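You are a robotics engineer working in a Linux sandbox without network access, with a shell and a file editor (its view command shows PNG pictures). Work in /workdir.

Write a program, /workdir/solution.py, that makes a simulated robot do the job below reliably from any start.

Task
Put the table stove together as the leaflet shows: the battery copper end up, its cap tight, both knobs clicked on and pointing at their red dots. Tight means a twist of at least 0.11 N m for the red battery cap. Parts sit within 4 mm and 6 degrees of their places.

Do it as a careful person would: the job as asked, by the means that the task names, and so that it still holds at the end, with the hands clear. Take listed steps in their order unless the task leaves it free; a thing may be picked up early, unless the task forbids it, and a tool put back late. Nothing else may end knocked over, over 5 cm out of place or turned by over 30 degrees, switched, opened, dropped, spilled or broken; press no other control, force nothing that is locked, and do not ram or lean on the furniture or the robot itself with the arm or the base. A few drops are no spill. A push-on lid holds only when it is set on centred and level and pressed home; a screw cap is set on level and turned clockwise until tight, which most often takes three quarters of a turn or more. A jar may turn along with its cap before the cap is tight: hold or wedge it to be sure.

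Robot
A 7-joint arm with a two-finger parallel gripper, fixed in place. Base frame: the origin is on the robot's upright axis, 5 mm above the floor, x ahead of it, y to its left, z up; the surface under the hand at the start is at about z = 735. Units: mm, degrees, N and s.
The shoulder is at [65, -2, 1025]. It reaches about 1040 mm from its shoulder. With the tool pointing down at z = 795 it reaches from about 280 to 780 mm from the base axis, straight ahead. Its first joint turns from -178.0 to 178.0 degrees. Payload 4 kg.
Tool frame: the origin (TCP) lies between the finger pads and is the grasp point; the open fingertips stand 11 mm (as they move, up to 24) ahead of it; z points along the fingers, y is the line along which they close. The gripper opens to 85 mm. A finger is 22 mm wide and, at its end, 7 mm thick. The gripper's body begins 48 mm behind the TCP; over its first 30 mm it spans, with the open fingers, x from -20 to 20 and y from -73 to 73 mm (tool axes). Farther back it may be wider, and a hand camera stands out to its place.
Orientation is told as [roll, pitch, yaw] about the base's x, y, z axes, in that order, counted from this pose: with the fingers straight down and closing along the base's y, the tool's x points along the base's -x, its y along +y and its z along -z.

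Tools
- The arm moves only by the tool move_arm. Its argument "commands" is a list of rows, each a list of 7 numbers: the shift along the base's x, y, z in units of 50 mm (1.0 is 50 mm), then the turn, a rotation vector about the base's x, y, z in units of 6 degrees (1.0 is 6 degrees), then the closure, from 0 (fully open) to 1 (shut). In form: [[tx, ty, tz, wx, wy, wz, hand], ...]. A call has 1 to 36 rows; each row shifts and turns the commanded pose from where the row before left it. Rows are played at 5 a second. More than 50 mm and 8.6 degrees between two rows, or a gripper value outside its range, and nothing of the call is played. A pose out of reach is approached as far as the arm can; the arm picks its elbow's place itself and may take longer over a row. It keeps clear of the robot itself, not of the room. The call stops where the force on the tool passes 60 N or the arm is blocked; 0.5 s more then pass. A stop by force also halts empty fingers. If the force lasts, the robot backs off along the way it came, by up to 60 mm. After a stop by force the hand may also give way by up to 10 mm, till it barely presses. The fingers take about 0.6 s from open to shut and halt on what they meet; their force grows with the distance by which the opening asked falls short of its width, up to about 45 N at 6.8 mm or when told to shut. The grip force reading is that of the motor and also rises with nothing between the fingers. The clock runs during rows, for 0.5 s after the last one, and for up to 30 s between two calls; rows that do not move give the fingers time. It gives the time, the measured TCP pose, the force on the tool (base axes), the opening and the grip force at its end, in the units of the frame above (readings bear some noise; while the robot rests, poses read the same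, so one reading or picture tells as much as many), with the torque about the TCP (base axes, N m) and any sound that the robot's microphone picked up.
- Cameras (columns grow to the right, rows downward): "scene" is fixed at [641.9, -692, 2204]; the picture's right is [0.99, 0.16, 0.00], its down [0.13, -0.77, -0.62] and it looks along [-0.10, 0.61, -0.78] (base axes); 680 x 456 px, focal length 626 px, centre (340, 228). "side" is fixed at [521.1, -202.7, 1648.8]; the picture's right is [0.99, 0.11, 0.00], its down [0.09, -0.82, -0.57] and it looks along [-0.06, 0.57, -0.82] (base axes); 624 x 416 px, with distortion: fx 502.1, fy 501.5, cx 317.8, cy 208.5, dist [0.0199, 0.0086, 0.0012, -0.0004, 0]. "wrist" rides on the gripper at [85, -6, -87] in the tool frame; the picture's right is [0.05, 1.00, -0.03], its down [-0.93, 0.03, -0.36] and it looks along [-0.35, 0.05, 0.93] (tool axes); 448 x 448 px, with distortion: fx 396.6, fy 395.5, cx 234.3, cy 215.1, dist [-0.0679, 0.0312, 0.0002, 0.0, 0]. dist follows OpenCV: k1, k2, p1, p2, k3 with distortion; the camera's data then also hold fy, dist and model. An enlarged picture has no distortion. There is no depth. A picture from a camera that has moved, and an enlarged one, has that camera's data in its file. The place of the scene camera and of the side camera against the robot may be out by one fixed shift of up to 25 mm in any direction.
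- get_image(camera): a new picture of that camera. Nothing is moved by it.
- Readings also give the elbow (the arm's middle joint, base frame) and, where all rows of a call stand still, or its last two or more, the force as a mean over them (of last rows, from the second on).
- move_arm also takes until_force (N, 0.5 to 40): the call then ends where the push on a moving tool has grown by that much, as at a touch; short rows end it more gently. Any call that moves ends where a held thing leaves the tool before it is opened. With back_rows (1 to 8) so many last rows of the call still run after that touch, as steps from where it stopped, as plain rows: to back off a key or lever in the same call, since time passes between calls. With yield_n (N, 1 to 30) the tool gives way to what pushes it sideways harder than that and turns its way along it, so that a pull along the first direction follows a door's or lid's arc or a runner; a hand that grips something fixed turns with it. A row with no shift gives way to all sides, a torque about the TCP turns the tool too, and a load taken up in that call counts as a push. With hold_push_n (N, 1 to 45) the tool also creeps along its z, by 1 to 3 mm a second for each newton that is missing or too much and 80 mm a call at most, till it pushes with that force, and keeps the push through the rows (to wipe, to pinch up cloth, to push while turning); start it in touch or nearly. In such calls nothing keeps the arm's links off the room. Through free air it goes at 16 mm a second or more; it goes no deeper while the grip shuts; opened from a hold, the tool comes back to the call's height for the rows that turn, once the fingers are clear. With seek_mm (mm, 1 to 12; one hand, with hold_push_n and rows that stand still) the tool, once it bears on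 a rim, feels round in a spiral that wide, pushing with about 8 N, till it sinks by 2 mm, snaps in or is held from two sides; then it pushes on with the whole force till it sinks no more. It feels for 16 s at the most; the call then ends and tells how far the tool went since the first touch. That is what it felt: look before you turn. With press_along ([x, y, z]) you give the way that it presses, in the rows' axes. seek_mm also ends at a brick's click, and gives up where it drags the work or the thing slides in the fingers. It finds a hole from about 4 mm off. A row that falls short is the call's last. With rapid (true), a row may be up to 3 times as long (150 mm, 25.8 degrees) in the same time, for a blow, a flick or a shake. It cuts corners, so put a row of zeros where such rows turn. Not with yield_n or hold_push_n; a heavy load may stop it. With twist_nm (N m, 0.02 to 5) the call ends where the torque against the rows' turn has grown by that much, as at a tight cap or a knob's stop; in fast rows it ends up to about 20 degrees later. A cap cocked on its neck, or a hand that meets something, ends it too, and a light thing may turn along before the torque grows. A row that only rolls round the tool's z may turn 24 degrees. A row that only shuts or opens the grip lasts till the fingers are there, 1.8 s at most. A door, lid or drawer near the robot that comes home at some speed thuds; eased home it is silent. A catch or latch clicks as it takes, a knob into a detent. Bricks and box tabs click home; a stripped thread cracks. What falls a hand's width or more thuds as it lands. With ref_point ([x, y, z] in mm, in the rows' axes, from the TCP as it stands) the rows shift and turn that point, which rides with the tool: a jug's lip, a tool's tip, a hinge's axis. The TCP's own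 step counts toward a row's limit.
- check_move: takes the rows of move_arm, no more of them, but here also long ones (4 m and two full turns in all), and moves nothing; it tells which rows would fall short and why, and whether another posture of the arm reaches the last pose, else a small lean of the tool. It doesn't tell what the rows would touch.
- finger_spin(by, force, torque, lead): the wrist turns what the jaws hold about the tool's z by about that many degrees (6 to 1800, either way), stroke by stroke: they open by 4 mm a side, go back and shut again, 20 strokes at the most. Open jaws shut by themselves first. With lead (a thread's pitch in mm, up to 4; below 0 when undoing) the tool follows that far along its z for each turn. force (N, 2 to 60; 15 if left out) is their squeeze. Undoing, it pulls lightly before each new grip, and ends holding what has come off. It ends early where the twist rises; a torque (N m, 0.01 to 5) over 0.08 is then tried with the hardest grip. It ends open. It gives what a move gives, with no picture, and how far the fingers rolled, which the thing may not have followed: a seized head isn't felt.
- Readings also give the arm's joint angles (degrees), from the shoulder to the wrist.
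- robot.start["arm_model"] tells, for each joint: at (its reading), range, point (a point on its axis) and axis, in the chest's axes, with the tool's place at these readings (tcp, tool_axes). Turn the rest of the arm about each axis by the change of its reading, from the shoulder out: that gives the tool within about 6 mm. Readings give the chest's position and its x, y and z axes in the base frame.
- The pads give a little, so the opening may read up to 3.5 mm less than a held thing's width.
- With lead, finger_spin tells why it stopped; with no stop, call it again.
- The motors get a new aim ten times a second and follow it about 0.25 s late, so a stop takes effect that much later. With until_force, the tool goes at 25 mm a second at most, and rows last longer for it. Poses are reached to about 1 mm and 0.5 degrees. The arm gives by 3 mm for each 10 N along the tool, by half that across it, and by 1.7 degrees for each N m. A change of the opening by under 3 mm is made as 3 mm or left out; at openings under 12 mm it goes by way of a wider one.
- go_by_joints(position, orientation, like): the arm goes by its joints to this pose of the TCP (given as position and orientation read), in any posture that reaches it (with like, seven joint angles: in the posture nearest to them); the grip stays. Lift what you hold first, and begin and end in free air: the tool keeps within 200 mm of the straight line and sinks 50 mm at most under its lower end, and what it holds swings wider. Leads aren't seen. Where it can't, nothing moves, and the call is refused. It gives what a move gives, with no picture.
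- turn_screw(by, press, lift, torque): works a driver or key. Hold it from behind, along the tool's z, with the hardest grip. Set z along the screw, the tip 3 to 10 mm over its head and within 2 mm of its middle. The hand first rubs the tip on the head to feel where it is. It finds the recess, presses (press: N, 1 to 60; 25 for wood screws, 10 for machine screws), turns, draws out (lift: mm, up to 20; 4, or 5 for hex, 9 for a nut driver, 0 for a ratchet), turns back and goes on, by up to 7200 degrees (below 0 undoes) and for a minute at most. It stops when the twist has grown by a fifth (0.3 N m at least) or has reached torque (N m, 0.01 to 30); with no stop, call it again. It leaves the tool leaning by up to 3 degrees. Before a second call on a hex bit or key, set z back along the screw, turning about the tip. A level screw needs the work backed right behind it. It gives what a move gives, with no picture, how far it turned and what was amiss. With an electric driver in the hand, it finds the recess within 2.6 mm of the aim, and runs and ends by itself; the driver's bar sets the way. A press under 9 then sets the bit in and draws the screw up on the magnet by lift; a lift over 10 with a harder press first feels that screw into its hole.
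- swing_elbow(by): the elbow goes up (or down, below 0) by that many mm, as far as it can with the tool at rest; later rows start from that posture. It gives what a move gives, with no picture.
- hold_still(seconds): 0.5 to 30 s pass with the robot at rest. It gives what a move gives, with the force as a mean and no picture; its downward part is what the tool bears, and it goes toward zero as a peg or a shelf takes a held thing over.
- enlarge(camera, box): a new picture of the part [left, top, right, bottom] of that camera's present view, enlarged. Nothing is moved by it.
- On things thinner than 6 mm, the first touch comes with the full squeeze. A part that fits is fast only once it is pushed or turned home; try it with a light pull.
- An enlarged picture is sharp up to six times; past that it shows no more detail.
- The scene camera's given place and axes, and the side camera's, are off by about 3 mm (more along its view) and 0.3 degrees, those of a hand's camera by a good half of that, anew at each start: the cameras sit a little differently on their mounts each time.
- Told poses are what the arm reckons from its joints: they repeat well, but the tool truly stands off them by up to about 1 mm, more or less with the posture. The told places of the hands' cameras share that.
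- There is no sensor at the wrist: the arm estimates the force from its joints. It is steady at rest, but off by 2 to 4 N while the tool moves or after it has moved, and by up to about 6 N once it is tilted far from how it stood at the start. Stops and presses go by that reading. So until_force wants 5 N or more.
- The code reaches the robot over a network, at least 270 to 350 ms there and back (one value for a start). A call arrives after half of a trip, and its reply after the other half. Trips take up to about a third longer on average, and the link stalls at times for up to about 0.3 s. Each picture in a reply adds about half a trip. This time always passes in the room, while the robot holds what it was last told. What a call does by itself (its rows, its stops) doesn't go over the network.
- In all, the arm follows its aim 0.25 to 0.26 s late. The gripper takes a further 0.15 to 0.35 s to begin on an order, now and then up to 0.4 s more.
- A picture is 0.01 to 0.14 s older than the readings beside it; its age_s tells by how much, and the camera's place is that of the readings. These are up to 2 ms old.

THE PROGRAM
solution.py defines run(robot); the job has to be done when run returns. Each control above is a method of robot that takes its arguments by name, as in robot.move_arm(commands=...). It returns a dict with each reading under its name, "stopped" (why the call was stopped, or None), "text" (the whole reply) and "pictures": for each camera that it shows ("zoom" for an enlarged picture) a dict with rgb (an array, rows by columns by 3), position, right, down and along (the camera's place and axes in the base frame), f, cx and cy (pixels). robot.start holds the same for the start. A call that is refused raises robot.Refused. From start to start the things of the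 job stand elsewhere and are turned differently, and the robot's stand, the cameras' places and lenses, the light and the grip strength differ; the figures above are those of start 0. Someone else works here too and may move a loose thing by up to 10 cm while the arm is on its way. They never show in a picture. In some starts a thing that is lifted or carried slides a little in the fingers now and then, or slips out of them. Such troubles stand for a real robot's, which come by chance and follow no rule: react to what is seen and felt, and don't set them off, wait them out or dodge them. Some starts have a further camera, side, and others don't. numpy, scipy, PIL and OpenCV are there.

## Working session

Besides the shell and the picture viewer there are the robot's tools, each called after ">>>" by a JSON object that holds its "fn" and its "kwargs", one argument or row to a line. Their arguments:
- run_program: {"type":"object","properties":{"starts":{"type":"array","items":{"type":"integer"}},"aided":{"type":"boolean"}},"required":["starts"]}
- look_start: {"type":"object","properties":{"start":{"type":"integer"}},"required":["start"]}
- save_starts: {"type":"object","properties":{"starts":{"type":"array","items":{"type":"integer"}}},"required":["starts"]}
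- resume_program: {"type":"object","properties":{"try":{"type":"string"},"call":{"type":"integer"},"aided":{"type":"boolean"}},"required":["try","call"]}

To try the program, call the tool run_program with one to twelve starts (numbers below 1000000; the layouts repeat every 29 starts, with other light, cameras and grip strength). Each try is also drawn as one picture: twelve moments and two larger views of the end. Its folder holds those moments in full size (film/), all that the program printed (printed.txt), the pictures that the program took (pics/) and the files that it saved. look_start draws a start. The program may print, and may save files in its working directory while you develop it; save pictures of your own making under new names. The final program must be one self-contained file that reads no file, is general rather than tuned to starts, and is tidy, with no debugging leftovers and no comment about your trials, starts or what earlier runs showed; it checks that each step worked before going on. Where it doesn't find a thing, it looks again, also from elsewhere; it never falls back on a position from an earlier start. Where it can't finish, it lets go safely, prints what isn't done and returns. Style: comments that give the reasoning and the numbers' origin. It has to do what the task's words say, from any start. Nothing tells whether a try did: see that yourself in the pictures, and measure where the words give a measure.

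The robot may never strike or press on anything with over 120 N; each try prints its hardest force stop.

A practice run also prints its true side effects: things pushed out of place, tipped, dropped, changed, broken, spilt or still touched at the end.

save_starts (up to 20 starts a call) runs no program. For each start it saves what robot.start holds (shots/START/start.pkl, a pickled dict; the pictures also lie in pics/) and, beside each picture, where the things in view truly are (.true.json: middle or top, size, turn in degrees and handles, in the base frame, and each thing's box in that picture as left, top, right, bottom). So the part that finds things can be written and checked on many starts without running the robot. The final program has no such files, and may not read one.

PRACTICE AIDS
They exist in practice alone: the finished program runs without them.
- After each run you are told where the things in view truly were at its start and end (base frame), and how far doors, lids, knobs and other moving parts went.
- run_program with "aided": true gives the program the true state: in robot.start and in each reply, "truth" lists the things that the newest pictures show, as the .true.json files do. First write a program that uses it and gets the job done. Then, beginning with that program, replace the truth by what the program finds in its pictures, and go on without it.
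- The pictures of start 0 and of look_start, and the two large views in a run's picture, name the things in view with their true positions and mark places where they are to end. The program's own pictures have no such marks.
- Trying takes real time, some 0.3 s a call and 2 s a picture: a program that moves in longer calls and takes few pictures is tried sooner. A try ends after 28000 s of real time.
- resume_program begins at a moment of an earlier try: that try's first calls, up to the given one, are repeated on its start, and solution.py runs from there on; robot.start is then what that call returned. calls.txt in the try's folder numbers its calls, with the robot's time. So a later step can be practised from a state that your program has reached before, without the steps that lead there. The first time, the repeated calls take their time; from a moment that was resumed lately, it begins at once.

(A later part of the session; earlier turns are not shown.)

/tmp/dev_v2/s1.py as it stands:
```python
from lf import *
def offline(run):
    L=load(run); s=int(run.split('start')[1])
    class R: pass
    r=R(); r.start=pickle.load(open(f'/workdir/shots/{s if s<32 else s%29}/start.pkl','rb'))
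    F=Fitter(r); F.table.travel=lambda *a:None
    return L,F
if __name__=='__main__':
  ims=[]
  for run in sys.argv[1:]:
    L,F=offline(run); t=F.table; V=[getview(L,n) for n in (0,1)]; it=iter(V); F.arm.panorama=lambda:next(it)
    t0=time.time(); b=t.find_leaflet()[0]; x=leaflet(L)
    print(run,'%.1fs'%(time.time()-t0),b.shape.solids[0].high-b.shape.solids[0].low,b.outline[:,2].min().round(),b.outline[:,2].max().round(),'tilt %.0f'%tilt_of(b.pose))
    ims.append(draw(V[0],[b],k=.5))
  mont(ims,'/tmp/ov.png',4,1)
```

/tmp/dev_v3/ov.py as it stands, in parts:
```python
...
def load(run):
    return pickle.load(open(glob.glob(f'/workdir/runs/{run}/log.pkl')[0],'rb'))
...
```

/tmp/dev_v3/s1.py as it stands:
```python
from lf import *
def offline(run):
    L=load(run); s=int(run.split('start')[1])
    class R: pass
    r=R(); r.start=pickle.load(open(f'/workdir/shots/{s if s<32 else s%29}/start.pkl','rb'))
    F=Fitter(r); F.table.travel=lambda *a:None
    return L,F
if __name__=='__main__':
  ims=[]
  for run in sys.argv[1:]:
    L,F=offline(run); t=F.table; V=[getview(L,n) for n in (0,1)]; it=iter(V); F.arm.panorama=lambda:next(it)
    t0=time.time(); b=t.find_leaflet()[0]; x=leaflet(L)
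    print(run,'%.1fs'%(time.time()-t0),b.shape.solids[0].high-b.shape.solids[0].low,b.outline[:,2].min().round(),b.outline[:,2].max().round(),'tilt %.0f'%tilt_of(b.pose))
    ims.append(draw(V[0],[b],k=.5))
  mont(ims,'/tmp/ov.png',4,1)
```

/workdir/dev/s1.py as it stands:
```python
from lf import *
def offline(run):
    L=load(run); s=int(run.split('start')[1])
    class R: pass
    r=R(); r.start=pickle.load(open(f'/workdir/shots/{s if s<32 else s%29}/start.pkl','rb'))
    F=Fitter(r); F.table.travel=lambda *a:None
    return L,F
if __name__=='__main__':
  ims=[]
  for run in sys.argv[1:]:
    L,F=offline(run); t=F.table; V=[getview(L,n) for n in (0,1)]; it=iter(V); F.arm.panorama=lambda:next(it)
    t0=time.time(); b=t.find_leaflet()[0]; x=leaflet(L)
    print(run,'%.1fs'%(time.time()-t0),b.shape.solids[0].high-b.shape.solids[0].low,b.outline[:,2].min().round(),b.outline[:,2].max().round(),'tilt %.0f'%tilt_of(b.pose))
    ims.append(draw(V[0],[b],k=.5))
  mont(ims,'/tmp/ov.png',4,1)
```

```bash
cd /workdir/dev; cat p4_vision.py; cat p7_grip.py
```

```text
# ---------------------------------------------------------------- seeing
# Things are found by sliding their projected edges and colours over a picture,
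# and measured by fitting those edges to the picture's own.

BINS = 8            # edge directions told apart in a search
DIRECTIONS = np.arange(BINS) * np.pi / BINS
SEARCH_GRAIN = 0.8  # mm per pixel in a search: 16 pixels across the battery, the thinnest part
CELL = 32           # one projection serves this many pixels each way before perspective spoils it


def camera_pose(picture):
    u, _, vt = np.linalg.svd(np.column_stack([picture["right"], picture["down"], picture["along"]]))
    pose = shift(picture["position"])
    pose[:3, :3] = u @ vt
    return pose


def joined(tiles):
    """One picture from overlapping enlargements that were taken from the same pose."""
    f = tiles[0]["f"]
    lefts = np.array([(-tile["cx"] / tile["f"], -tile["cy"] / tile["f"]) for tile in tiles]) * f
    corners = lefts - lefts.min(0)
    size = (corners.max(0) + len(tiles[0]["rgb"])).astype(int)
    rgb = np.zeros((size[1], size[0], 3), np.uint8)
    for tile, corner in zip(tiles, corners):
        zoom = f / tile["f"]
        placing = np.c_[zoom * np.eye(2), corner + (zoom - 1) / 2]
        cv2.warpAffine(tile["rgb"], placing, tuple(size), rgb, cv2.INTER_LINEAR, cv2.BORDER_TRANSPARENT)
    return {**tiles[-1], "rgb": rgb, "f": f, "cx": -lefts[:, 0].min(), "cy": -lefts[:, 1].min()}


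def colour_classes(rgb):
    """Degrees of DARK, BRASS, RED and GREY. Ratios of channels outlast shadows and colour casts."""
    r, g, b = np.moveaxis(rgb.astype(np.float32), -1, 0)
    brightest = np.maximum(np.maximum(r, g), b)
    red = ramp((r - g) / (r + 8), 0.36, 0.5) * ramp((g - b) / (r + 8), 0.28, 0.18)
    brass = ramp((np.minimum(r, g) - b) / (g + 8), 0.22, 0.38) * (1 - red)
    plain = 1 - np.maximum(red, brass)
    return np.stack([ramp(brightest, 125, 90) * plain, brass, red, ramp(brightest, 35, 65) * plain])


@functools.lru_cache(maxsize=1)
def gradients(view):
    """The picture's slopes per channel, and the least slope that stands out of its grain."""
    smooth = cv2.GaussianBlur(view.rgb.astype(np.float32), (0, 0), 0.9)
    gx, gy = cv2.Sobel(smooth, -1, 1, 0) / 8, cv2.Sobel(smooth, -1, 0, 1) / 8
    return gx, gy, max(0.8, 1.5 * float(np.median(np.sqrt((gx ** 2 + gy ** 2).sum(-1)))))


class View:
    """An undistorted picture with its camera's pose; hand is what of the robot may be in it."""

    def __init__(self, rgb, pose, f, centre, hand):
        self.rgb, self.pose, self.f, self.centre, self.hand = rgb, pose, f, np.asarray(centre), hand
        self.eye = origin(pose)
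        self.size = np.array(rgb.shape[1::-1])
        self._reduced = {}

    def project(self, points):
        local = (points - self.eye) @ self.pose[:3, :3]
        return local[..., :2] / np.maximum(local[..., 2:], 1) * self.f + self.centre

    def depth(self, point):
        return (point - self.eye) @ axis_of(self.pose)

    def ray(self, pixels):
        flat = (np.asarray(pixels) - self.centre) / self.f
        return unit(flat @ self.pose[:3, :2].T + axis_of(self.pose))

    def on_level(self, pixel, z):
        ray = self.ray(pixel)
        return self.eye + ray * (z - self.eye[2]) / min(ray[2], -0.2)

    def shows(self, points, blockers=()):
        pixels = self.project(points)
        shown = ((pixels > 2) & (pixels < self.size - 3)).all(1)
        for thing in (*self.hand, *blockers):
            shown &= ~thing.hides(self.eye, points)
        return shown

    def colours_at(self, points):
        column, row = np.clip(np.round(self.project(points)), 0, self.size - 1).astype(int).T
        return self.rgb[row, column]

    def reduced(self, depth):
        """This view at the search's grain for things that far away."""
        factor = round(depth / self.f / SEARCH_GRAIN * 25 + 0.5) / 25
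        if factor > 0.9:
            return self
        if factor not in self._reduced:
            rgb = cv2.resize(self.rgb, None, fx=factor, fy=factor, interpolation=cv2.INTER_AREA)
            self._reduced[factor] = View(rgb, self.pose, self.f * factor, (self.centre + 0.5) * factor - 0.5, self.hand)
        return self._reduced[factor]

    def evidence(self):
        """For each edge direction, then each colour: every CELL-wide window of its map, by centre pixel."""
        gx, gy, grain = gradients(self)
        xx, yy, xy = ((a * b).sum(-1) for a, b in ((gx, gx), (gy, gy), (gx, gy)))
        slope = np.sqrt(xx + yy)
        # Only ridges count, so that a strong edge is no broader than a faint one.
        strength = ramp(slope, grain, 3 * grain) * (slope > 0.7 * cv2.dilate(slope, np.ones((3, 3))))
        doubled = np.arctan2(2 * xy, xx - yy)
        maps = (strength * ramp(np.cos(doubled - 2 * direction), 0.5, 0.9) for direction in DIRECTIONS)
        maps = (cv2.GaussianBlur(cv2.dilate(m, np.ones((3, 3))), (0, 0), 0.8) for m in maps)
        maps = [(255 * m).astype(np.uint8) for m in itertools.chain(maps, colour_classes(self.rgb))]
        maps = np.pad(maps, ((0, 0), (3 * CELL, 3 * CELL), (3 * CELL, 3 * CELL)))
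        return sliding_window_view(maps, (2 * CELL, 2 * CELL), (1, 2))[..., ::2, ::2]

    def support(self, layers, pixels):
        """The mean evidence for features at these pixels, for every second shift up to CELL each way."""
        column, row = np.clip(np.round(pixels) + 2 * CELL, 0, self.size + 4 * CELL).astype(int).T
        return self.evidence[layers, row, column].sum(0, dtype=np.uint16) / (255 * max(len(pixels), 1))

    def edges_across(self, pixels, normals, reach, keep=7):
        """The picture's edges that cross each normal squarely: offsets in pixels, and strengths."""
        steps = np.arange(-int(reach) - 4, int(reach) + 5)
        tangents = normals[:, ::-1] * [1, -1]
        lines = [(pixels + aside * tangents)[:, None] + steps[:, None] * normals[:, None] for aside in (-1.5, 0, 1.5)]
        *slopes, grain = gradients(self)
        gx, gy = (sum(cv2.remap(g, line.astype(np.float32), None, cv2.INTER_CUBIC) for line in lines) / 3
                  for g in slopes)
        across, along = (norm(gx * d[:, None, :1] + gy * d[:, None, 1:], axis=2) for d in (normals, tangents))
        before, here, after = across[:, :-2], across[:, 1:-1], across[:, 2:]
        offsets = steps[1:-1] + np.clip((before - after) / np.minimum(2 * (before + after - 2 * here), -1e-6), -1, 1)
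        strengths = ((here > before) & (here >= after)) * ramp(along[:, 1:-1] / (here + 1e-6), 0.55, 0.3)
        strengths *= 0.8 * ramp(here, 0.8 * grain, 2 * grain) + 0.2 * ramp(here, grain, 8 * grain)
        best = np.argsort(-strengths / (1 + abs(offsets) / len(steps)), axis=1)[:, :keep]
        return np.take_along_axis(offsets, best, 1), np.take_along_axis(strengths, best, 1)


def edge_equations(view, thing, blockers, reach):
    """How each shown edge point moves across its edge as the thing shifts and turns, and the
    picture's edges near it; lengths in mm at the thing's distance. Also the share that shows."""
    step = np.clip(thing.shape.extent / 14, 0.5, 3.0)
    points, tangents = thing.shape.edges(apply(inverse(thing.pose), view.eye), step)
    points, tangents = apply(thing.pose, points), tangents @ thing.pose[:3, :3].T
    shown = view.shows(points, blockers)
    if shown.sum() < 12:
        return None
    points, tangents = points[shown], tangents[shown]
    pixels = view.project(points)
    normals = unit(view.project(points + 0.01 * tangents) - pixels)[:, ::-1] * [1, -1]
    per_mm = view.f / view.depth(thing.middle)
    shifts = np.stack([((view.project(points + 0.01 * d) - pixels) * normals).sum(1) for d in (X, Y, Z)], 1)
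    shifts /= 0.01 * per_mm
    offsets, strengths = view.edges_across(pixels, normals, reach * per_mm)
    slopes = np.c_[shifts, np.radians(np.cross(points - thing.middle, shifts))]
    return slopes, offsets / per_mm, strengths, shown.mean()


def fit(view, thing, mm, degrees, blockers=(), frame=np.eye(4)):
    """The thing, moved by about mm and degrees (numbers, or one per axis of the frame) onto its edges.

    Chamfers and shadows put like edges a millimetre apart, so each round tries
    many starting points at once in the linearised problem and keeps the best."""
    spread = np.r_[np.broadcast_to(mm, 3), np.broadcast_to(degrees, 3)].astype(float)
    axes = np.kron(np.eye(2), frame[:3, :3])
    prior = axes @ np.diag(spread ** -2) @ axes.T
    sharp = 0.1 + 0.6 * view.depth(thing.middle) / view.f
    doubt = min(3.0, spread[:3].max() + np.radians(spread[3:].max()) * thing.shape.extent / 3)
    random, moved = np.random.default_rng(0), np.zeros(6)
    for scatter, starts in ((doubt, 32), (doubt / 2, 24), (0.6, 24), (0.3, 8), (0, 1)):
        equations = edge_equations(view, thing, blockers, 2.5 * scatter + 3 * sharp)
        if equations is None:
            return Thing(thing.shape, thing.pose, 0.0, 0.0)
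        slopes, offsets, strengths, seen = equations
        count = len(slopes)
        # Starts are drawn so that each moves the edges by about scatter, within the prior.
        stiffness = np.linalg.cholesky(4 * slopes.T @ slopes / count / (scatter + 1e-3) ** 2 + prior)
        trials = random.standard_normal((starts, 6)) @ np.linalg.inv(stiffness)
        trials[0] = 0
        for width in np.geomspace(sharp + scatter / 2, sharp, 6):
            misses = offsets - (trials @ slopes.T)[..., None]
            votes = strengths * np.maximum(1 - (misses / (2.5 * width)) ** 2, 0) ** 2
            chosen = votes.argmax(2)[..., None]
            votes, misses = (np.take_along_axis(a, chosen, 2)[..., 0] for a in (votes, misses))
            # Neighbouring points err together: a whole outline counts as some 100 measurements.
            weighted = (votes * 100 * seen / count / width ** 2)[:, None] * slopes.T
            pull = weighted @ misses[..., None] - ((moved + trials) @ prior)[..., None]
            trials = trials + np.linalg.solve(weighted @ slopes + prior, pull)[..., 0]
        best = np.argmax(votes.mean(1) - 0.004 * (((moved + trials) @ axes / spread) ** 2).sum(1))
        thing = thing.moved(shift(trials[best, :3]) @ turn(trials[best, 3:], thing.middle))
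        moved += trials[best]
    facing = (slopes[:, :3] @ view.pose[:3, :2] @ np.array([np.cos(DIRECTIONS), np.sin(DIRECTIONS)])) ** 4
    weakest = (votes[best] @ facing / facing.sum(0)).min()
    return Thing(thing.shape, thing.pose, votes[best].mean(), seen, colour_match(view, thing, blockers), count, weakest)


def refind(view, thing, mm, degrees, blockers=()):
    """Like fit, but a poor match is also tried from 6 mm to every side."""
    best = fit(view, thing, mm, degrees, blockers)
    if best.quality > 0.55:
        return best
    starts = [thing.moved(shift(turn(side * Z)[:3, 0] * 6)) for side in range(0, 360, 60)]
    return max([best, *(fit(view, start, mm, degrees, blockers) for start in starts)],
               key=lambda found: found.quality * ramp(found.seen, 0, 0.4))


def colour_match(view, thing, blockers):
    spots = apply(thing.pose, thing.shape.spots)
    shown = view.shows(spots, (thing, *blockers))
    if not shown.any():
        return 1.0
    classes = colour_classes(view.colours_at(spots[shown]))
    return float(ramp(classes[thing.shape.colours[shown], np.arange(shown.sum())].mean(), 0.3, 0.85))


def attitudes(shape, tilts):
    """Orientations at these tilts, so dense that no edge is more than about 3 mm from the nearest."""
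    pitch = np.clip(np.degrees(6 / shape.extent), 6, 20)
    spins = np.arange(0, shape.period or 1, pitch)
    result = []
    for tilt in tilts:
        sides = max(1, int(round(360 * np.sin(np.radians(tilt)) / max(pitch, 12))))
        for side in np.radians(np.arange(sides) * 360 / sides):
            result += [turn(tilt * np.array([np.cos(side), np.sin(side), 0])) @ turn(Z * s) for s in spins]
    return result


def proposals(view, shape, level, tilts):
    """Rough poses of the shape resting at that height, the likeliest first. Level ones have a head start."""
    small = view.reduced(view.depth(view.on_level(view.size / 2, level)))
    cells = [np.array(c) for c in itertools.product(*(range(CELL, n + CELL - 8, 2 * CELL) for n in small.size))]
    found = []
    for number, attitude in enumerate(attitudes(shape, tilts)):
        sample = Thing(shape, attitude @ shift(-shape.middle))
        z, worthwhile = level - sample.foot, []
        for cell in cells:
            pose = shift(small.on_level(cell, z)) @ sample.pose
            points, tangents, spots, colours = shape.aspect(apply(inverse(pose), small.eye))
            colour = small.support(BINS + colours, small.project(apply(pose, spots)))
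            if colour.max() < 0.2:
                continue
            pixels = small.project(apply(pose, points))
            dx, dy = (small.project(apply(pose, points + 0.1 * tangents)) - pixels).T
            doubled = (dy - 1j * dx) ** 2
            layers = np.round(np.angle(doubled) / (2 * np.pi) * BINS).astype(int) % BINS
            lengthwise = (doubled * doubled.sum().conjugate()).real > 0
            score = colour * np.sqrt(np.prod([small.support(layers[some], pixels[some])
                                              for some in (lengthwise, ~lengthwise)], axis=0))
            row, column = np.unravel_index(score.argmax(), score.shape)
            if score[row, column] > 0.06:
                worthwhile.append(cell)
            if score[row, column] > 0.25:
                place = small.on_level(cell + 2 * np.array([column, row]) - CELL, z)
                found.append(Thing(shape, shift(place) @ sample.pose, score[row, column]))
        # Where the first attitude finds next to nothing, no other will find the thing.
        if number == 0:
            cells = worthwhile
    return sorted(found, key=lambda thing: -thing.quality * (1.15 if thing.pose[2, 2] > 0.999 else 1))


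def search(view, shape, level, tilts, allowed=lambda thing: True, blockers=(), places=4):
    """Fitted poses at the likeliest places, the best first. Three attitudes are tried at each."""
    groups = []
    for rough in proposals(view, shape, level, tilts)[:3000]:
        group = next((g for g in groups if norm(g[0].middle - rough.middle) < shape.extent), None)
        if group is None and len(groups) < places and allowed(rough):
            groups.append([rough])
        elif group and len(group) < 3 and rough.quality > 0.8 * group[0].quality \
                and all(norm(rough.pose[:3, :3] - other.pose[:3, :3]) > 0.4 for other in group):
            group.append(rough)
    found = [max((fit(view, rough, (4, 4, 7), 10, blockers) for rough in group), key=standing) for group in groups]
    return sorted(filter(allowed, found), key=standing, reverse=True)


def printed_points(first, second):
    """Points in space where two views show the same detail of a print."""
    sift = cv2.SIFT_create(2000)
    (keys, looks), (other_keys, other_looks) = (sift.detectAndCompute(view.rgb, None) for view in (first, second))
    pairs = cv2.BFMatcher(cv2.NORM_L2, crossCheck=True).match(looks, other_looks)
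    a = first.ray([keys[pair.queryIdx].pt for pair in pairs])
    b = second.ray([other_keys[pair.trainIdx].pt for pair in pairs])
    across, base = np.cross(a, b), second.eye - first.eye
    length = (np.cross(base, b) * across).sum(1) / np.maximum((across ** 2).sum(1), 1e-12)
    meeting = (abs(unit(across) @ base) < 2) & (length > 200) & (length < 1200)
    return (first.eye + a * length[:, None])[meeting]


def ledge_beside(view, thing, height, others):
    """A slab of that height behind the plainest straight edge within a finger's room of the thing, or None."""
    reach = int(thing.shape.radius) + 25
    top = shift([*thing.middle[:2], thing.foot + height])
    ticks = np.arange(-reach, reach + 1)
    points = apply(top, np.stack(np.meshgrid(ticks, ticks, [0]), -1).reshape(-1, 3))
    ground = points + (points - view.eye) * height / (view.eye[2] - points[0, 2])
    free = cv2.erode(view.shows(ground, [thing, *others]).reshape(len(ticks), -1).astype(np.uint8), np.ones((5, 5)))
    plan = np.where(free[..., None], view.colours_at(points).reshape(*free.shape, 3), np.nan)
    best, ledge = 0.4, None
    for side in range(0, 360, 3):
        turning = cv2.getRotationMatrix2D((reach, reach), side, 1)
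        half = cv2.warpAffine(plan, turning, free.shape, borderValue=[np.nan] * 3)[:, reach:]
        # Less the slope on either side, so that soft shadows don't count; 12 grey levels are well over the grain.
        steps = np.clip((1.5 * (half[:, 4:-2] - half[:, 2:-4]) - 0.5 * (half[:, 6:] - half[:, :-6])) / 12, -1, 1)
        shares = abs(np.nansum(steps, 0) / (np.isfinite(steps).sum(0) + 10)).max(1)
        if shares.max() > best:
            slab = Box(GREY, (shares.argmax() + 3, -reach, -height), (2 * reach, reach, 0), side)
            best, ledge = shares.max(), Thing(Shape("ledge", [slab], 360), top)
    return ledge


def standing(thing):
    """Rank among rival fits. Any straight edge looks like a disc seen edge on, so edges of every direction
    have to match; a part of a thing proves less than the whole; and most things lie level."""
    edges = min(thing.quality, 1.3 * thing.weakest)
    return edges * thing.coloured * ramp(thing.seen, 0.1, 0.8) - 0.03 * ramp(tilt_of(thing.pose), 0, 30)


def explained(thing):
    """Rank among attitudes of one thing. A plain face fits a detailed one too, but explains fewer of its edges."""
    return thing.points * (standing(thing) - 0.4)


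# ---------------------------------------------------------------- choosing a grip

SIDE_ROOM = 6.0     # between each pad and the part on the way in: twice the error of a close look
TIP_ROOM = 2.2      # under the fingertips


@dataclass(eq=False)
class Grip:
    tool: np.ndarray    # in the part's frame
    width: float
    cost: float = 0.0

    @property
    def opening(self):
        return min(self.width + 2 * SIDE_ROOM, FULL_GAP)

    def too_low(self, pose, floor):
        """By how much the hand lacks room over the floor when the part has that pose."""
        # Shutting brings the fingertips forward, and the pads give by up to 3 mm.
        corners = np.vstack([hand_corners(round(gap)) for gap in (self.width - 3, self.opening)])
        room = np.where(corners[:, 2] > -45, TIP_ROOM, MAT_HEIGHT + 6)
        return (floor + room - apply(pose @ self.tool, corners)[:, 2]).max()


def grips(table, part):
    """Every way in which the arm can take the part as it lies. The hand may lean in the plane of its pads."""
    for hold in holds(part.shape, table.scale):
        for yaw, lean in itertools.product(range(0, 360, hold.period), range(-180, 180, 6)):
            tool = turn(yaw * Z) @ hold.tool @ turn(lean * Y)
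            up = (part.pose @ tool)[2, :3]
            if up[2] > -0.45:
                continue
            # A leaning pad takes the part nearer to its lower corner.
            grip = Grip(tool @ shift([np.clip(14 * up[0], -5, 5), 0, hold.bite - fingertip(hold.width - 3)]), hold.width)
            back = max(0, grip.too_low(part.pose, part.foot) / -up[2])
            if tool[2, 2] < -0.7:   # nor may the tips pass the part's underside, where its seat will be
                back = max(back, grip.too_low(np.eye(4), 0) / -tool[2, 2])
            grip.tool = grip.tool @ shift(-back * Z)
            grip.cost = hold.cost + table.awkwardness(part.pose @ grip.tool) / 2 + abs(lean) / 60 + back / 5
            if back < hold.bite + 1 and grip.cost < np.inf:
                yield grip


def best_transfer(table, part, goals):
    """The least cost, with its grip and goal, that leaves the hand room at both ends; infinite if none does.

    goals(grip) yields the poses in which the part may end, each with a cost."""
    arm, options = table.arm, []
    for grip in grips(table, part):
        roll = arm.posture(part.pose @ grip.tool).roll
        for goal, cost in goals(grip):
            rolling = abs(roll - arm.joints[6]) + abs(arm.posture(goal @ grip.tool).roll - roll)
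            options.append((grip.cost + cost + table.awkwardness(goal @ grip.tool) + rolling / 600, grip, goal))

    @functools.cache
    def at_start(grip):
        # What looks like a board's edge may be a shadow's, so it doesn't rule a grip out.
        pose = part.pose @ grip.tool
        room = hand_room(pose, grip.opening, table.ledge) if table.ledge else np.inf
        return table.crowding(pose, grip.opening, part) + 3 * ramp(room, 4, -3)

    best, least = (None, None), np.inf
    for cost, grip, goal in sorted(options, key=lambda option: option[0]):
        if cost >= least:
            break
        if cost + at_start(grip) < least:
            # Raised, so that the seat right under the fingertips doesn't count as crowding.
            cost += at_start(grip) + table.crowding(shift(8 * Z) @ goal @ grip.tool, grip.opening, part)
            if cost < least:
                best, least = (grip, goal), cost
    return least, *best
```

```bash
cd /workdir/dev; cat hooks.py; cat off.py; cat mv.py; cat q7.py; python3 - <<'E'
import pickle,numpy as np
for s in range(29):
    d=pickle.load(open(f'../shots/{s}/start.pkl','rb'))
    print(s,np.round(d['position']),np.round(d['joint angles']),np.round(d['elbow']))
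E
```

```text
# ======================= DEV HOOKS
import pickle, sys, time, traceback
np.set_printoptions(precision=1, suppress=True, linewidth=200)
_LOG = dict(views=[], fits=[], calls=[]); _S = dict(n=0, truth=[], depth=0, t=0)
_NAME = {'iron pot stand': 'pot stand', 'stove knob': 'knob', 'red battery cap': 'battery cap'}
_call = Arm.call
def _hcall(self, control, **a):
    _S['n'] += 1
    p0 = self.pose
    r = _call(self, control, **a)
    _LOG['calls'].append((_S['n'], control, a, p0, self.pose, self.gap))
    if r.get('truth'): _S['truth'] = r['truth']
    if control != 'enlarge':
        _S['t'] = r.get('time_s', 0)
        extra = {k: v for k, v in r.items() if k not in _KEYS and 'allow' not in k and 'stopped' not in k and k != 'mean force'}
        opts = {k: v for k, v in a.items() if k != 'commands'}
        print(f"   #{_S['n']} {r.get('time_s')} {control[:6]} n{len(a.get('commands', []))} {opts or ''} p{r.get('position')} o{r.get('orientation')} F{r.get('force')} T{r.get('torque')} g{r.get('finger_gap')}/{r.get('gripper_force')} j{np.round(self.joints).astype(int)[[2, 5, 6]]} {r['stopped'] or ''} {extra or ''}")
    return r
_KEYS = ['stopped', 'text', 'time_s', 'position', 'orientation', 'force', 'torque', 'finger_gap', 'gripper_force', 'joint angles', 'elbow', 'chest position', 'chest axes', 'pictures', 'arm_model', 'truth']
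Arm.call = _hcall
_view = Arm.view
def _hview(self, picture):
    v = _view(self, picture); v.no = len(_LOG['views'])
    _LOG['views'].append(dict(png=cv2.imencode('.png', v.rgb)[1], pose=v.pose, f=v.f, centre=v.centre, tool=self.pose, gap=self.gap, call=_S['n'], truth=_S['truth']))
    if globals().get('CAPTRUTH'): print('  cap', [(x['centre'], x['yaw']) for x in _S['truth'] if x['name'] in ('red battery cap', 'table stove')])
    return v
Arm.view = _hview
def _say(tag, view, prior, t):
    tr = [x for x in _S['truth'] if _NAME.get(x['name'], x['name']) == t.shape.name]
    e = ''
    if tr:
        x = min(tr, key=lambda x: norm(t.middle - x['centre'])); e = f"err{t.middle - x['centre']} truetilt {x['tilt']}"
    d = '' if prior is None else f"d{t.middle - prior.middle} {turn_vector(t.pose @ inverse(prior.pose))}"
    print(f"  v{view.no} {tag} {t.shape.name} q{t.quality:.2f} s{t.seen:.2f} c{t.coloured:.1f} at{t.middle} tilt {tilt_of(t.pose):.1f} {d} {e}")
    _LOG['fits'].append(dict(view=view.no, tag=tag, name=t.shape.name, pose=t.pose, prior=None if prior is None else prior.pose, q=t.quality, h=t.shape.height))
_fit = fit
def fit(view, thing, *a, **k):
    t = _fit(view, thing, *a, **k)
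    f = sys._getframe(1)
    while f.f_code.co_name.startswith('<') or f.f_code.co_name == 'refind': f = f.f_back
    if not _S['depth'] and f.f_code.co_name not in ('find_stove', 'calibrate') and not (a[1:2] == ((3, 6, 1),) and t.quality < .42): _say(f.f_code.co_name, view, thing, t)
    return t
_search = search
def search(view, *a, **k):
    _S['depth'] += 1
    try: found = _search(view, *a, **k)
    finally: _S['depth'] -= 1
    if view.size[0] < 500:
        for t in found[:2]: _say('search', view, None, t)
    return found
def _wrap(cls, name, after=None):
    if not hasattr(cls, name): return
    f = getattr(cls, name)
    def g(self, *a, **k):
        t0 = time.process_time()
        print(f"> {name}", *[getattr(x, 'name', '') for x in a[:1]], f"#{_S['n']}")
        r = f(self, *a, **k)
        if after: after(self, r, time.process_time() - t0, *a)
        return r
    setattr(cls, name, g)
_wrap(Table, 'find_stove', lambda s, r, t, *a: print('  stove', origin(s.stove), round(heading(s.stove[:, 0]), 1), f'{t:.1f}s'))
_wrap(Table, 'measure_stove', lambda s, r, t, *a: print('  stove', origin(s.stove), round(heading(s.stove[:, 0]), 1), 'scale %.4f level %.1f' % (s.scale, s.level), [x for x in _S['truth'] if x['name'] == 'table stove']))
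_wrap(Table, 'list_parts', lambda s, r, t, *a: print(f'  {len(s.loose)} parts {t:.1f}s', [(x.shape.name, x.middle.round().tolist(), round(float(x.quality), 2), round(tilt_of(x.pose))) for x in s.loose]))
_wrap(Fitter, 'plan', lambda s, r, t, part, *a: print(f'  plan {t:.1f}s', r and ('cost %.2f' % r[0].cost, 'width %.1f' % r[0].width, 'lean pick %.0f drop %.0f' % (180 - tilt_of(part.pose @ r[0].tool), 180 - tilt_of(r[1] @ r[0].tool)), origin(r[0].tool))))
for _n in ('do', 'set_aside', 'screw_tight'): _wrap(Fitter, _n)
_wrap(Arm, 'calibrate', lambda s, r, t: print('  calib', s.camera_error))
_wrap(Table, 'find_leaflet', lambda s, r, t: (_LOG.update(leaflet=s.leaflet and (s.leaflet.pose, s.leaflet.shape.solids[0].low, s.leaflet.shape.solids[0].high)), print('  leaflet', s.leaflet and (s.leaflet.middle, s.leaflet.shape.solids[0].high - s.leaflet.shape.solids[0].low))))
_run = run
def run(robot):
    try:
        globals().get('experiment', _run)(robot)
    except Exception:
        print(traceback.format_exc())
    _LOG['truth'] = _S['truth']; _LOG['truth0'] = robot.start.get('truth')
    pickle.dump(_LOG, open('log.pkl', 'wb'))
    print(' ' * 2700 + '\n', f"END calls {_S['n']} t {_S['t']} cpu {time.process_time():.0f} mem {__import__('resource').getrusage(0).ru_maxrss//1024}")
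from s1 import *
import re
def setup(run):
    L,F=offline(run); t=F.table
    m=re.findall(r'stove \[([^\]]*)\] (\S+) scale ([\d.]+) level ([\d.]+)',open(f'/workdir/runs/{run}/printed.txt').read())[0]
    t.scale=float(m[2]); t.kit=catalogue(t.scale); t.level=float(m[3]); t.stove=shift(list(map(float,m[0].split())))@turn(Z*float(m[1]))
    if L.get('leaflet'): p,lo,hi=L['leaflet']; t.leaflet=Thing(Shape('leaflet',[Box(GREY,lo,hi)],360),p)
    return L,F,t
# mv.py run:view[r] ... -> /tmp/ov.png
from ov import *
ims=[];C={}
for a in sys.argv[1:]:
    r,n=a.split(':'); L=C.get(r) or C.setdefault(r,load(r+'/../'+r if 0 else r))
    for m in n.split(','):
        k=int(m.rstrip('r')); v=getview(L,k); im=draw(v,[] if m[-1]=='r' else getfits(L,k),k=448/v.size[0]); im=cv2.resize(im,(448,448))
        cv2.putText(im,r[4:]+' '+m,(5,18),0,.6,(0,255,0),2); ims.append(im)
mont(ims,'/tmp/ov.png',min(3,len(ims)) if len(ims) not in(4,7,8) else 4,1)
from off import *
ims=[]
for a in sys.argv[1:]:
    run,n,name=a.split(':'); n=int(n); L,F,t=setup(run); v=getview(L,n); t.fitted=STEPS[:[s.name for s in STEPS].index(name)]
    R=[r for tl in (LEANING,toppled(name)) for r in search(v,t.kit[name],t.level+5,tl,functools.partial(t.may_lie,v,20),places=3) if standing(r)>.2]
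    print(a,[(x['centre'],x['tilt']) for x in L['views'][n]['truth'] if NAME.get(x['name'],x['name'])==name],[(r.middle.round(),round(tilt_of(r.pose)),round(float(standing(r)),2),round(float(r.seen),2),round(r.coloured,2)) for r in R])
    ims.append(draw(v,R,k=1.3,label=False))
mont(ims,'/tmp/ov.png',3,1)
0 [ 190.  419. 1000.] [ 72.  20.  -0.  90.   0.  70. 108.] [ 108.  136. 1420.]
1 [ 464.   59. 1058.] [-31.  23. -58.  87.  20.  81. 152.] [ 191.  -90. 1414.]
2 [ 372.  269. 1104.] [ 41.  14.   0.  80.  -0.  86. 140.] [ 138.   60. 1434.]
3 [  79.  442. 1085.] [87. 18.  0. 78. -0. 84. 92.] [  71.  128. 1425.]
4 [ 463. -130. 1015.] [  12.   20.   41.   93.  -14.   73. -148.] [ 205.   23. 1419.]
5 [ 460.   25. 1065.] [-45.  42. -94.  87.  42.  95. 134.] [ 247. -205. 1342.]
6 [ 501. -211. 1043.] [  -4.   27.   35.   76.  -15.   82. -141.] [ 254.  -22. 1398.]
7 [ 459.   30. 1111.] [-44.  33. -86.  80.  34.  97. 142.] [ 215. -164. 1380.]
8 [ 417.  193. 1094.] [  5.  15. -31.  82.   8.  85. 144.] [ 168.    3. 1431.]
9 [ 291.  239. 1123.] [ 45.   2.  -1.  90.   0.  88. 134.] [  77.    9. 1445.]
10 [ 422.  182. 1033.] [ -1.  18. -37.  91.  11.  74. 142.] [ 187.   -9. 1426.]
11 [ 430.  144. 1085.] [-20.  20. -59.  85.  18.  85. 141.] [ 190.  -57. 1421.]
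12 [ 366.  278. 1041.] [ 36.  15.  -7.  90.   2.  75. 136.] [ 153.   62. 1431.]
13 [ 257.  274. 1119.] [ 54.   3.  -0.  90.   0.  87. 126.] [  79.   17. 1445.]
14 [ 543.   36. 1005.] [-27.  36. -56.  80.  30.  80. 151.] [ 274. -120. 1367.]
15 [  75.  412. 1037.] [87. 15. -1. 90.  0. 74. 92.] [  71.  109. 1431.]
16 [ 213.  426. 1067.] [ 72.  20.   3.  79.  -1.  82. 111.] [ 108.  132. 1421.]
17 [ 246.  388. 1067.] [ 62.  17.  -3.  83.   1.  80. 115.] [ 121.  105. 1428.]
18 [ 155.  342. 1106.] [ 74.   6.  -0.  89.   0.  85. 106.] [  77.   39. 1443.]
19 [  93.  464. 1024.] [84. 23. -2. 82.  1. 75. 94.] [  81.  160. 1413.]
20 [ -25.  376. 1111.] [ 87.  11. -20.  83.   4.  87.  74.] [  70.   76. 1439.]
21 [ 129.  354. 1116.] [ 78.   6.  -1.  87.   0.  87. 101.] [  75.   44. 1443.]
22 [ 452.  171. 1070.] [ -8.  22. -46.  82.  16.  83. 142.] [ 211.  -28. 1417.]
23 [  50.  373. 1084.] [91.  9. -1. 90.  0. 81. 88.] [  65.   63. 1441.]
24 [ 459.  291. 1050.] [ 30.  26. -10.  72.   4.  82. 140.] [ 222.   88. 1403.]
25 [ 435.  -64. 1094.] [  20.   10.   36.   88.   -6.   84. -163.] [ 133.   19. 1439.]
26 [ 487.  175. 1034.] [ -4.  27. -42.  80.  18.  79. 142.] [ 248.  -21. 1401.]
27 [ 215.  406. 1091.] [ 68.  17.  -2.  78.   1.  85. 110.] [ 111.  111. 1427.]
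28 [ 236.  394. 1070.] [ 64.  17.  -2.  82.   1.  81. 114.] [ 117.  108. 1428.]
```

```bash
cd /workdir/dev; python3 - <<'E'
import json,glob,numpy as np
for s in range(29):
    f=glob.glob(f'../shots/{s}/pics/*scene*.true.json')[0]
    t=json.load(open(f))
    t=t if isinstance(t,list) else t.get('things',t)
    H=[(x['name'],round(np.degrees(np.arctan2(x['centre'][1]+2,x['centre'][0]-65))),round(np.hypot(x['centre'][1]+2,x['centre'][0]-65))) for x in t if 'centre' in x and any(k in x['name'] for k in ('stove','bowl','burner','ring','stand','battery'))]
    print(s,[h[1:] for h in H if h[0]=='table stove'],min(H,key=lambda h:h[1]),max(H,key=lambda h:h[1]))
E
grep -n "#3 \|#4 \|#5 " ../runs/020_start20/printed.txt | cut -c1-700; cat m5.py | head -40
```

```text
0 [(54, 552)] ('red battery cap', 11, 554) ('drip bowl', 95, 674)
1 [(47, 535)] ('red battery cap', 2, 535) ('drip bowl', 93, 562)
2 [(62, 571)] ('red battery cap', 13, 492) ('drip bowl', 98, 684)
3 [(46, 456)] ('red battery cap', -7, 456) ('drip bowl', 88, 668)
4 [(39, 426)] ('stove knob', -9, 536) ('drip bowl', 79, 622)
5 [(50, 563)] ('red battery cap', 9, 536) ('drip bowl', 87, 668)
6 [(30, 596)] ('stove knob', -11, 634) ('drip bowl', 74, 539)
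7 [(46, 626)] ('small burner lid', 5, 623) ('drip bowl', 89, 547)
8 [(23, 466)] ('battery', -21, 535) ('drip bowl', 74, 508)
9 [(52, 546)] ('red battery cap', 8, 543) ('drip bowl', 93, 670)
10 [(41, 601)] ('red battery cap', 0, 533) ('drip bowl', 91, 564)
11 [(49, 558)] ('red battery cap', 5, 506) ('drip bowl', 89, 563)
12 [(36, 512)] ('small burner lid', -14, 529) ('drip bowl', 85, 526)
13 [(29, 529)] ('stove knob', -13, 590) ('drip bowl', 76, 479)
14 [(43, 525)] ('stove knob', -1, 590) ('drip bowl', 89, 547)
15 [(69, 483)] ('red battery cap', 16, 450) ('drip bowl', 113, 563)
16 [(42, 601)] ('small burner lid', -4, 551) ('drip bowl', 80, 645)
17 [(49, 464)] ('red battery cap', -3, 499) ('drip bowl', 92, 576)
18 [(57, 547)] ('red battery cap', 9, 612) ('drip bowl', 103, 526)
19 [(57, 488)] ('stove knob', 8, 563) ('drip bowl', 104, 640)
20 [(58, 546)] ('red battery cap', 13, 584) ('drip bowl', 98, 680)
21 [(40, 535)] ('drip bowl', -9, 574) ('drip bowl', 79, 605)
22 [(56, 620)] ('drip bowl', 13, 644) ('drip bowl', 93, 563)
23 [(65, 553)] ('red battery cap', 19, 462) ('drip bowl', 105, 580)
24 [(40, 486)] ('stove knob', -8, 590) ('drip bowl', 89, 423)
25 [(36, 496)] ('small burner lid', -12, 531) ('drip bowl', 78, 713)
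26 [(53, 584)] ('stove knob', 11, 610) ('drip bowl', 96, 506)
27 [(32, 538)] ('small burner lid', -15, 624) ('drip bowl', 83, 534)
28 [(49, 618)] ('drip bowl', 14, 635) ('drip bowl', 90, 623)
5:   #3 3.5 move_a n15  p[-18.2, 379.3, 1115.2] o[0.9, 0.8, -1.9] F[0.1, -2.8, -1.4] T[0.41, 0.0, 0.01] g85.3/0.0 j[-19  86  74]  {'out of reach, approached as far as the arm can': "row 2 (row 2: the arm would meet the robot's body; short by 18.0 mm and 5.0 degrees)"}
6:   #4 5.2 move_a n13  p[2.8, 387.8, 1126.9] o[3.3, 3.6, -8.8] F[-0.6, -0.5, 0.7] T[0.05, 0.0, 0.03] g85.3/0.0 j[-7 85 74]  {'out of reach, approached as far as the arm can': "row 2 (row 2: the arm would meet the robot's body; short by 26.0 mm and 8.0 degrees)"}
8:   #5 7.6 move_a n14  p[38.3, 403.0, 1147.0] o[5.5, 8.8, -20.3] F[-0.1, -1.7, -0.3] T[0.18, 0.02, 0.14] g85.3/0.0 j[19 84 74]  {'out of reach, approached as far as the arm can': "row 3 (row 3: the arm would meet the robot's body; short by 9.0 mm and 3.0 degrees)"}
from s1 import *
HEAD=Thing(Shape('h',[Box(0,(-55,-60,-33),(55,60,33))],360),shift([-3,150,1537])@turn(40*Y))
def links(arm,pose):
    wrist = origin(pose) - arm.hand_length * axis_of(pose) - arm.shoulder
    length = min(norm(wrist), arm.span); ahead = unit(wrist)
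    c = min((arm.forearm ** 2 + length ** 2 - arm.upper_arm ** 2) / (2 * arm.forearm * length), 1)
    fa = c * ahead - np.sqrt(max(1 - c ** 2, 0)) * unit(Z - ahead[2] * ahead)
    e=wrist-fa*arm.forearm
    return arm.shoulder+np.vstack([np.linspace(0*e,e,20),np.linspace(e,wrist,16)]),e+arm.shoulder,wrist
def clear(arm,pose):
    P,e,w=links(arm,pose); return HEAD.distance(P,300).min(),norm(P[:,:2]-[-50,150],axis=1).min()-28,e,heading(w)
if __name__=='__main__':
  for d in sorted(glob.glob('/workdir/runs/%s/log.pkl'%sys.argv[1])):
    run=d.split('/')[-2]; L,F=offline(run); R=[]
    for n,c,a,p0,p1,g in L['calls']:
        if c!='move_arm': continue
        p=p0
        for r in a['commands']:
            p=shift(np.array(r[:3])*50)@turn(np.array(r[3:6])*6,origin(p))@p
            R.append((n,*clear(F.arm,p)))
    out=[]
    for k in (1,2):
        best={}
        for r in sorted(R,key=lambda r:r[k]): best.setdefault(r[0],r)
        out.append([(r[0],round(r[k]),round(r[4])) for r in list(best.values())[:4]])
    print(run,'head',out[0],'mast',out[1])
    if run.endswith('t15'): print([(n,clear(F.arm,p1)) for n,c,a,p0,p1,g in L['calls'][:4]])
```

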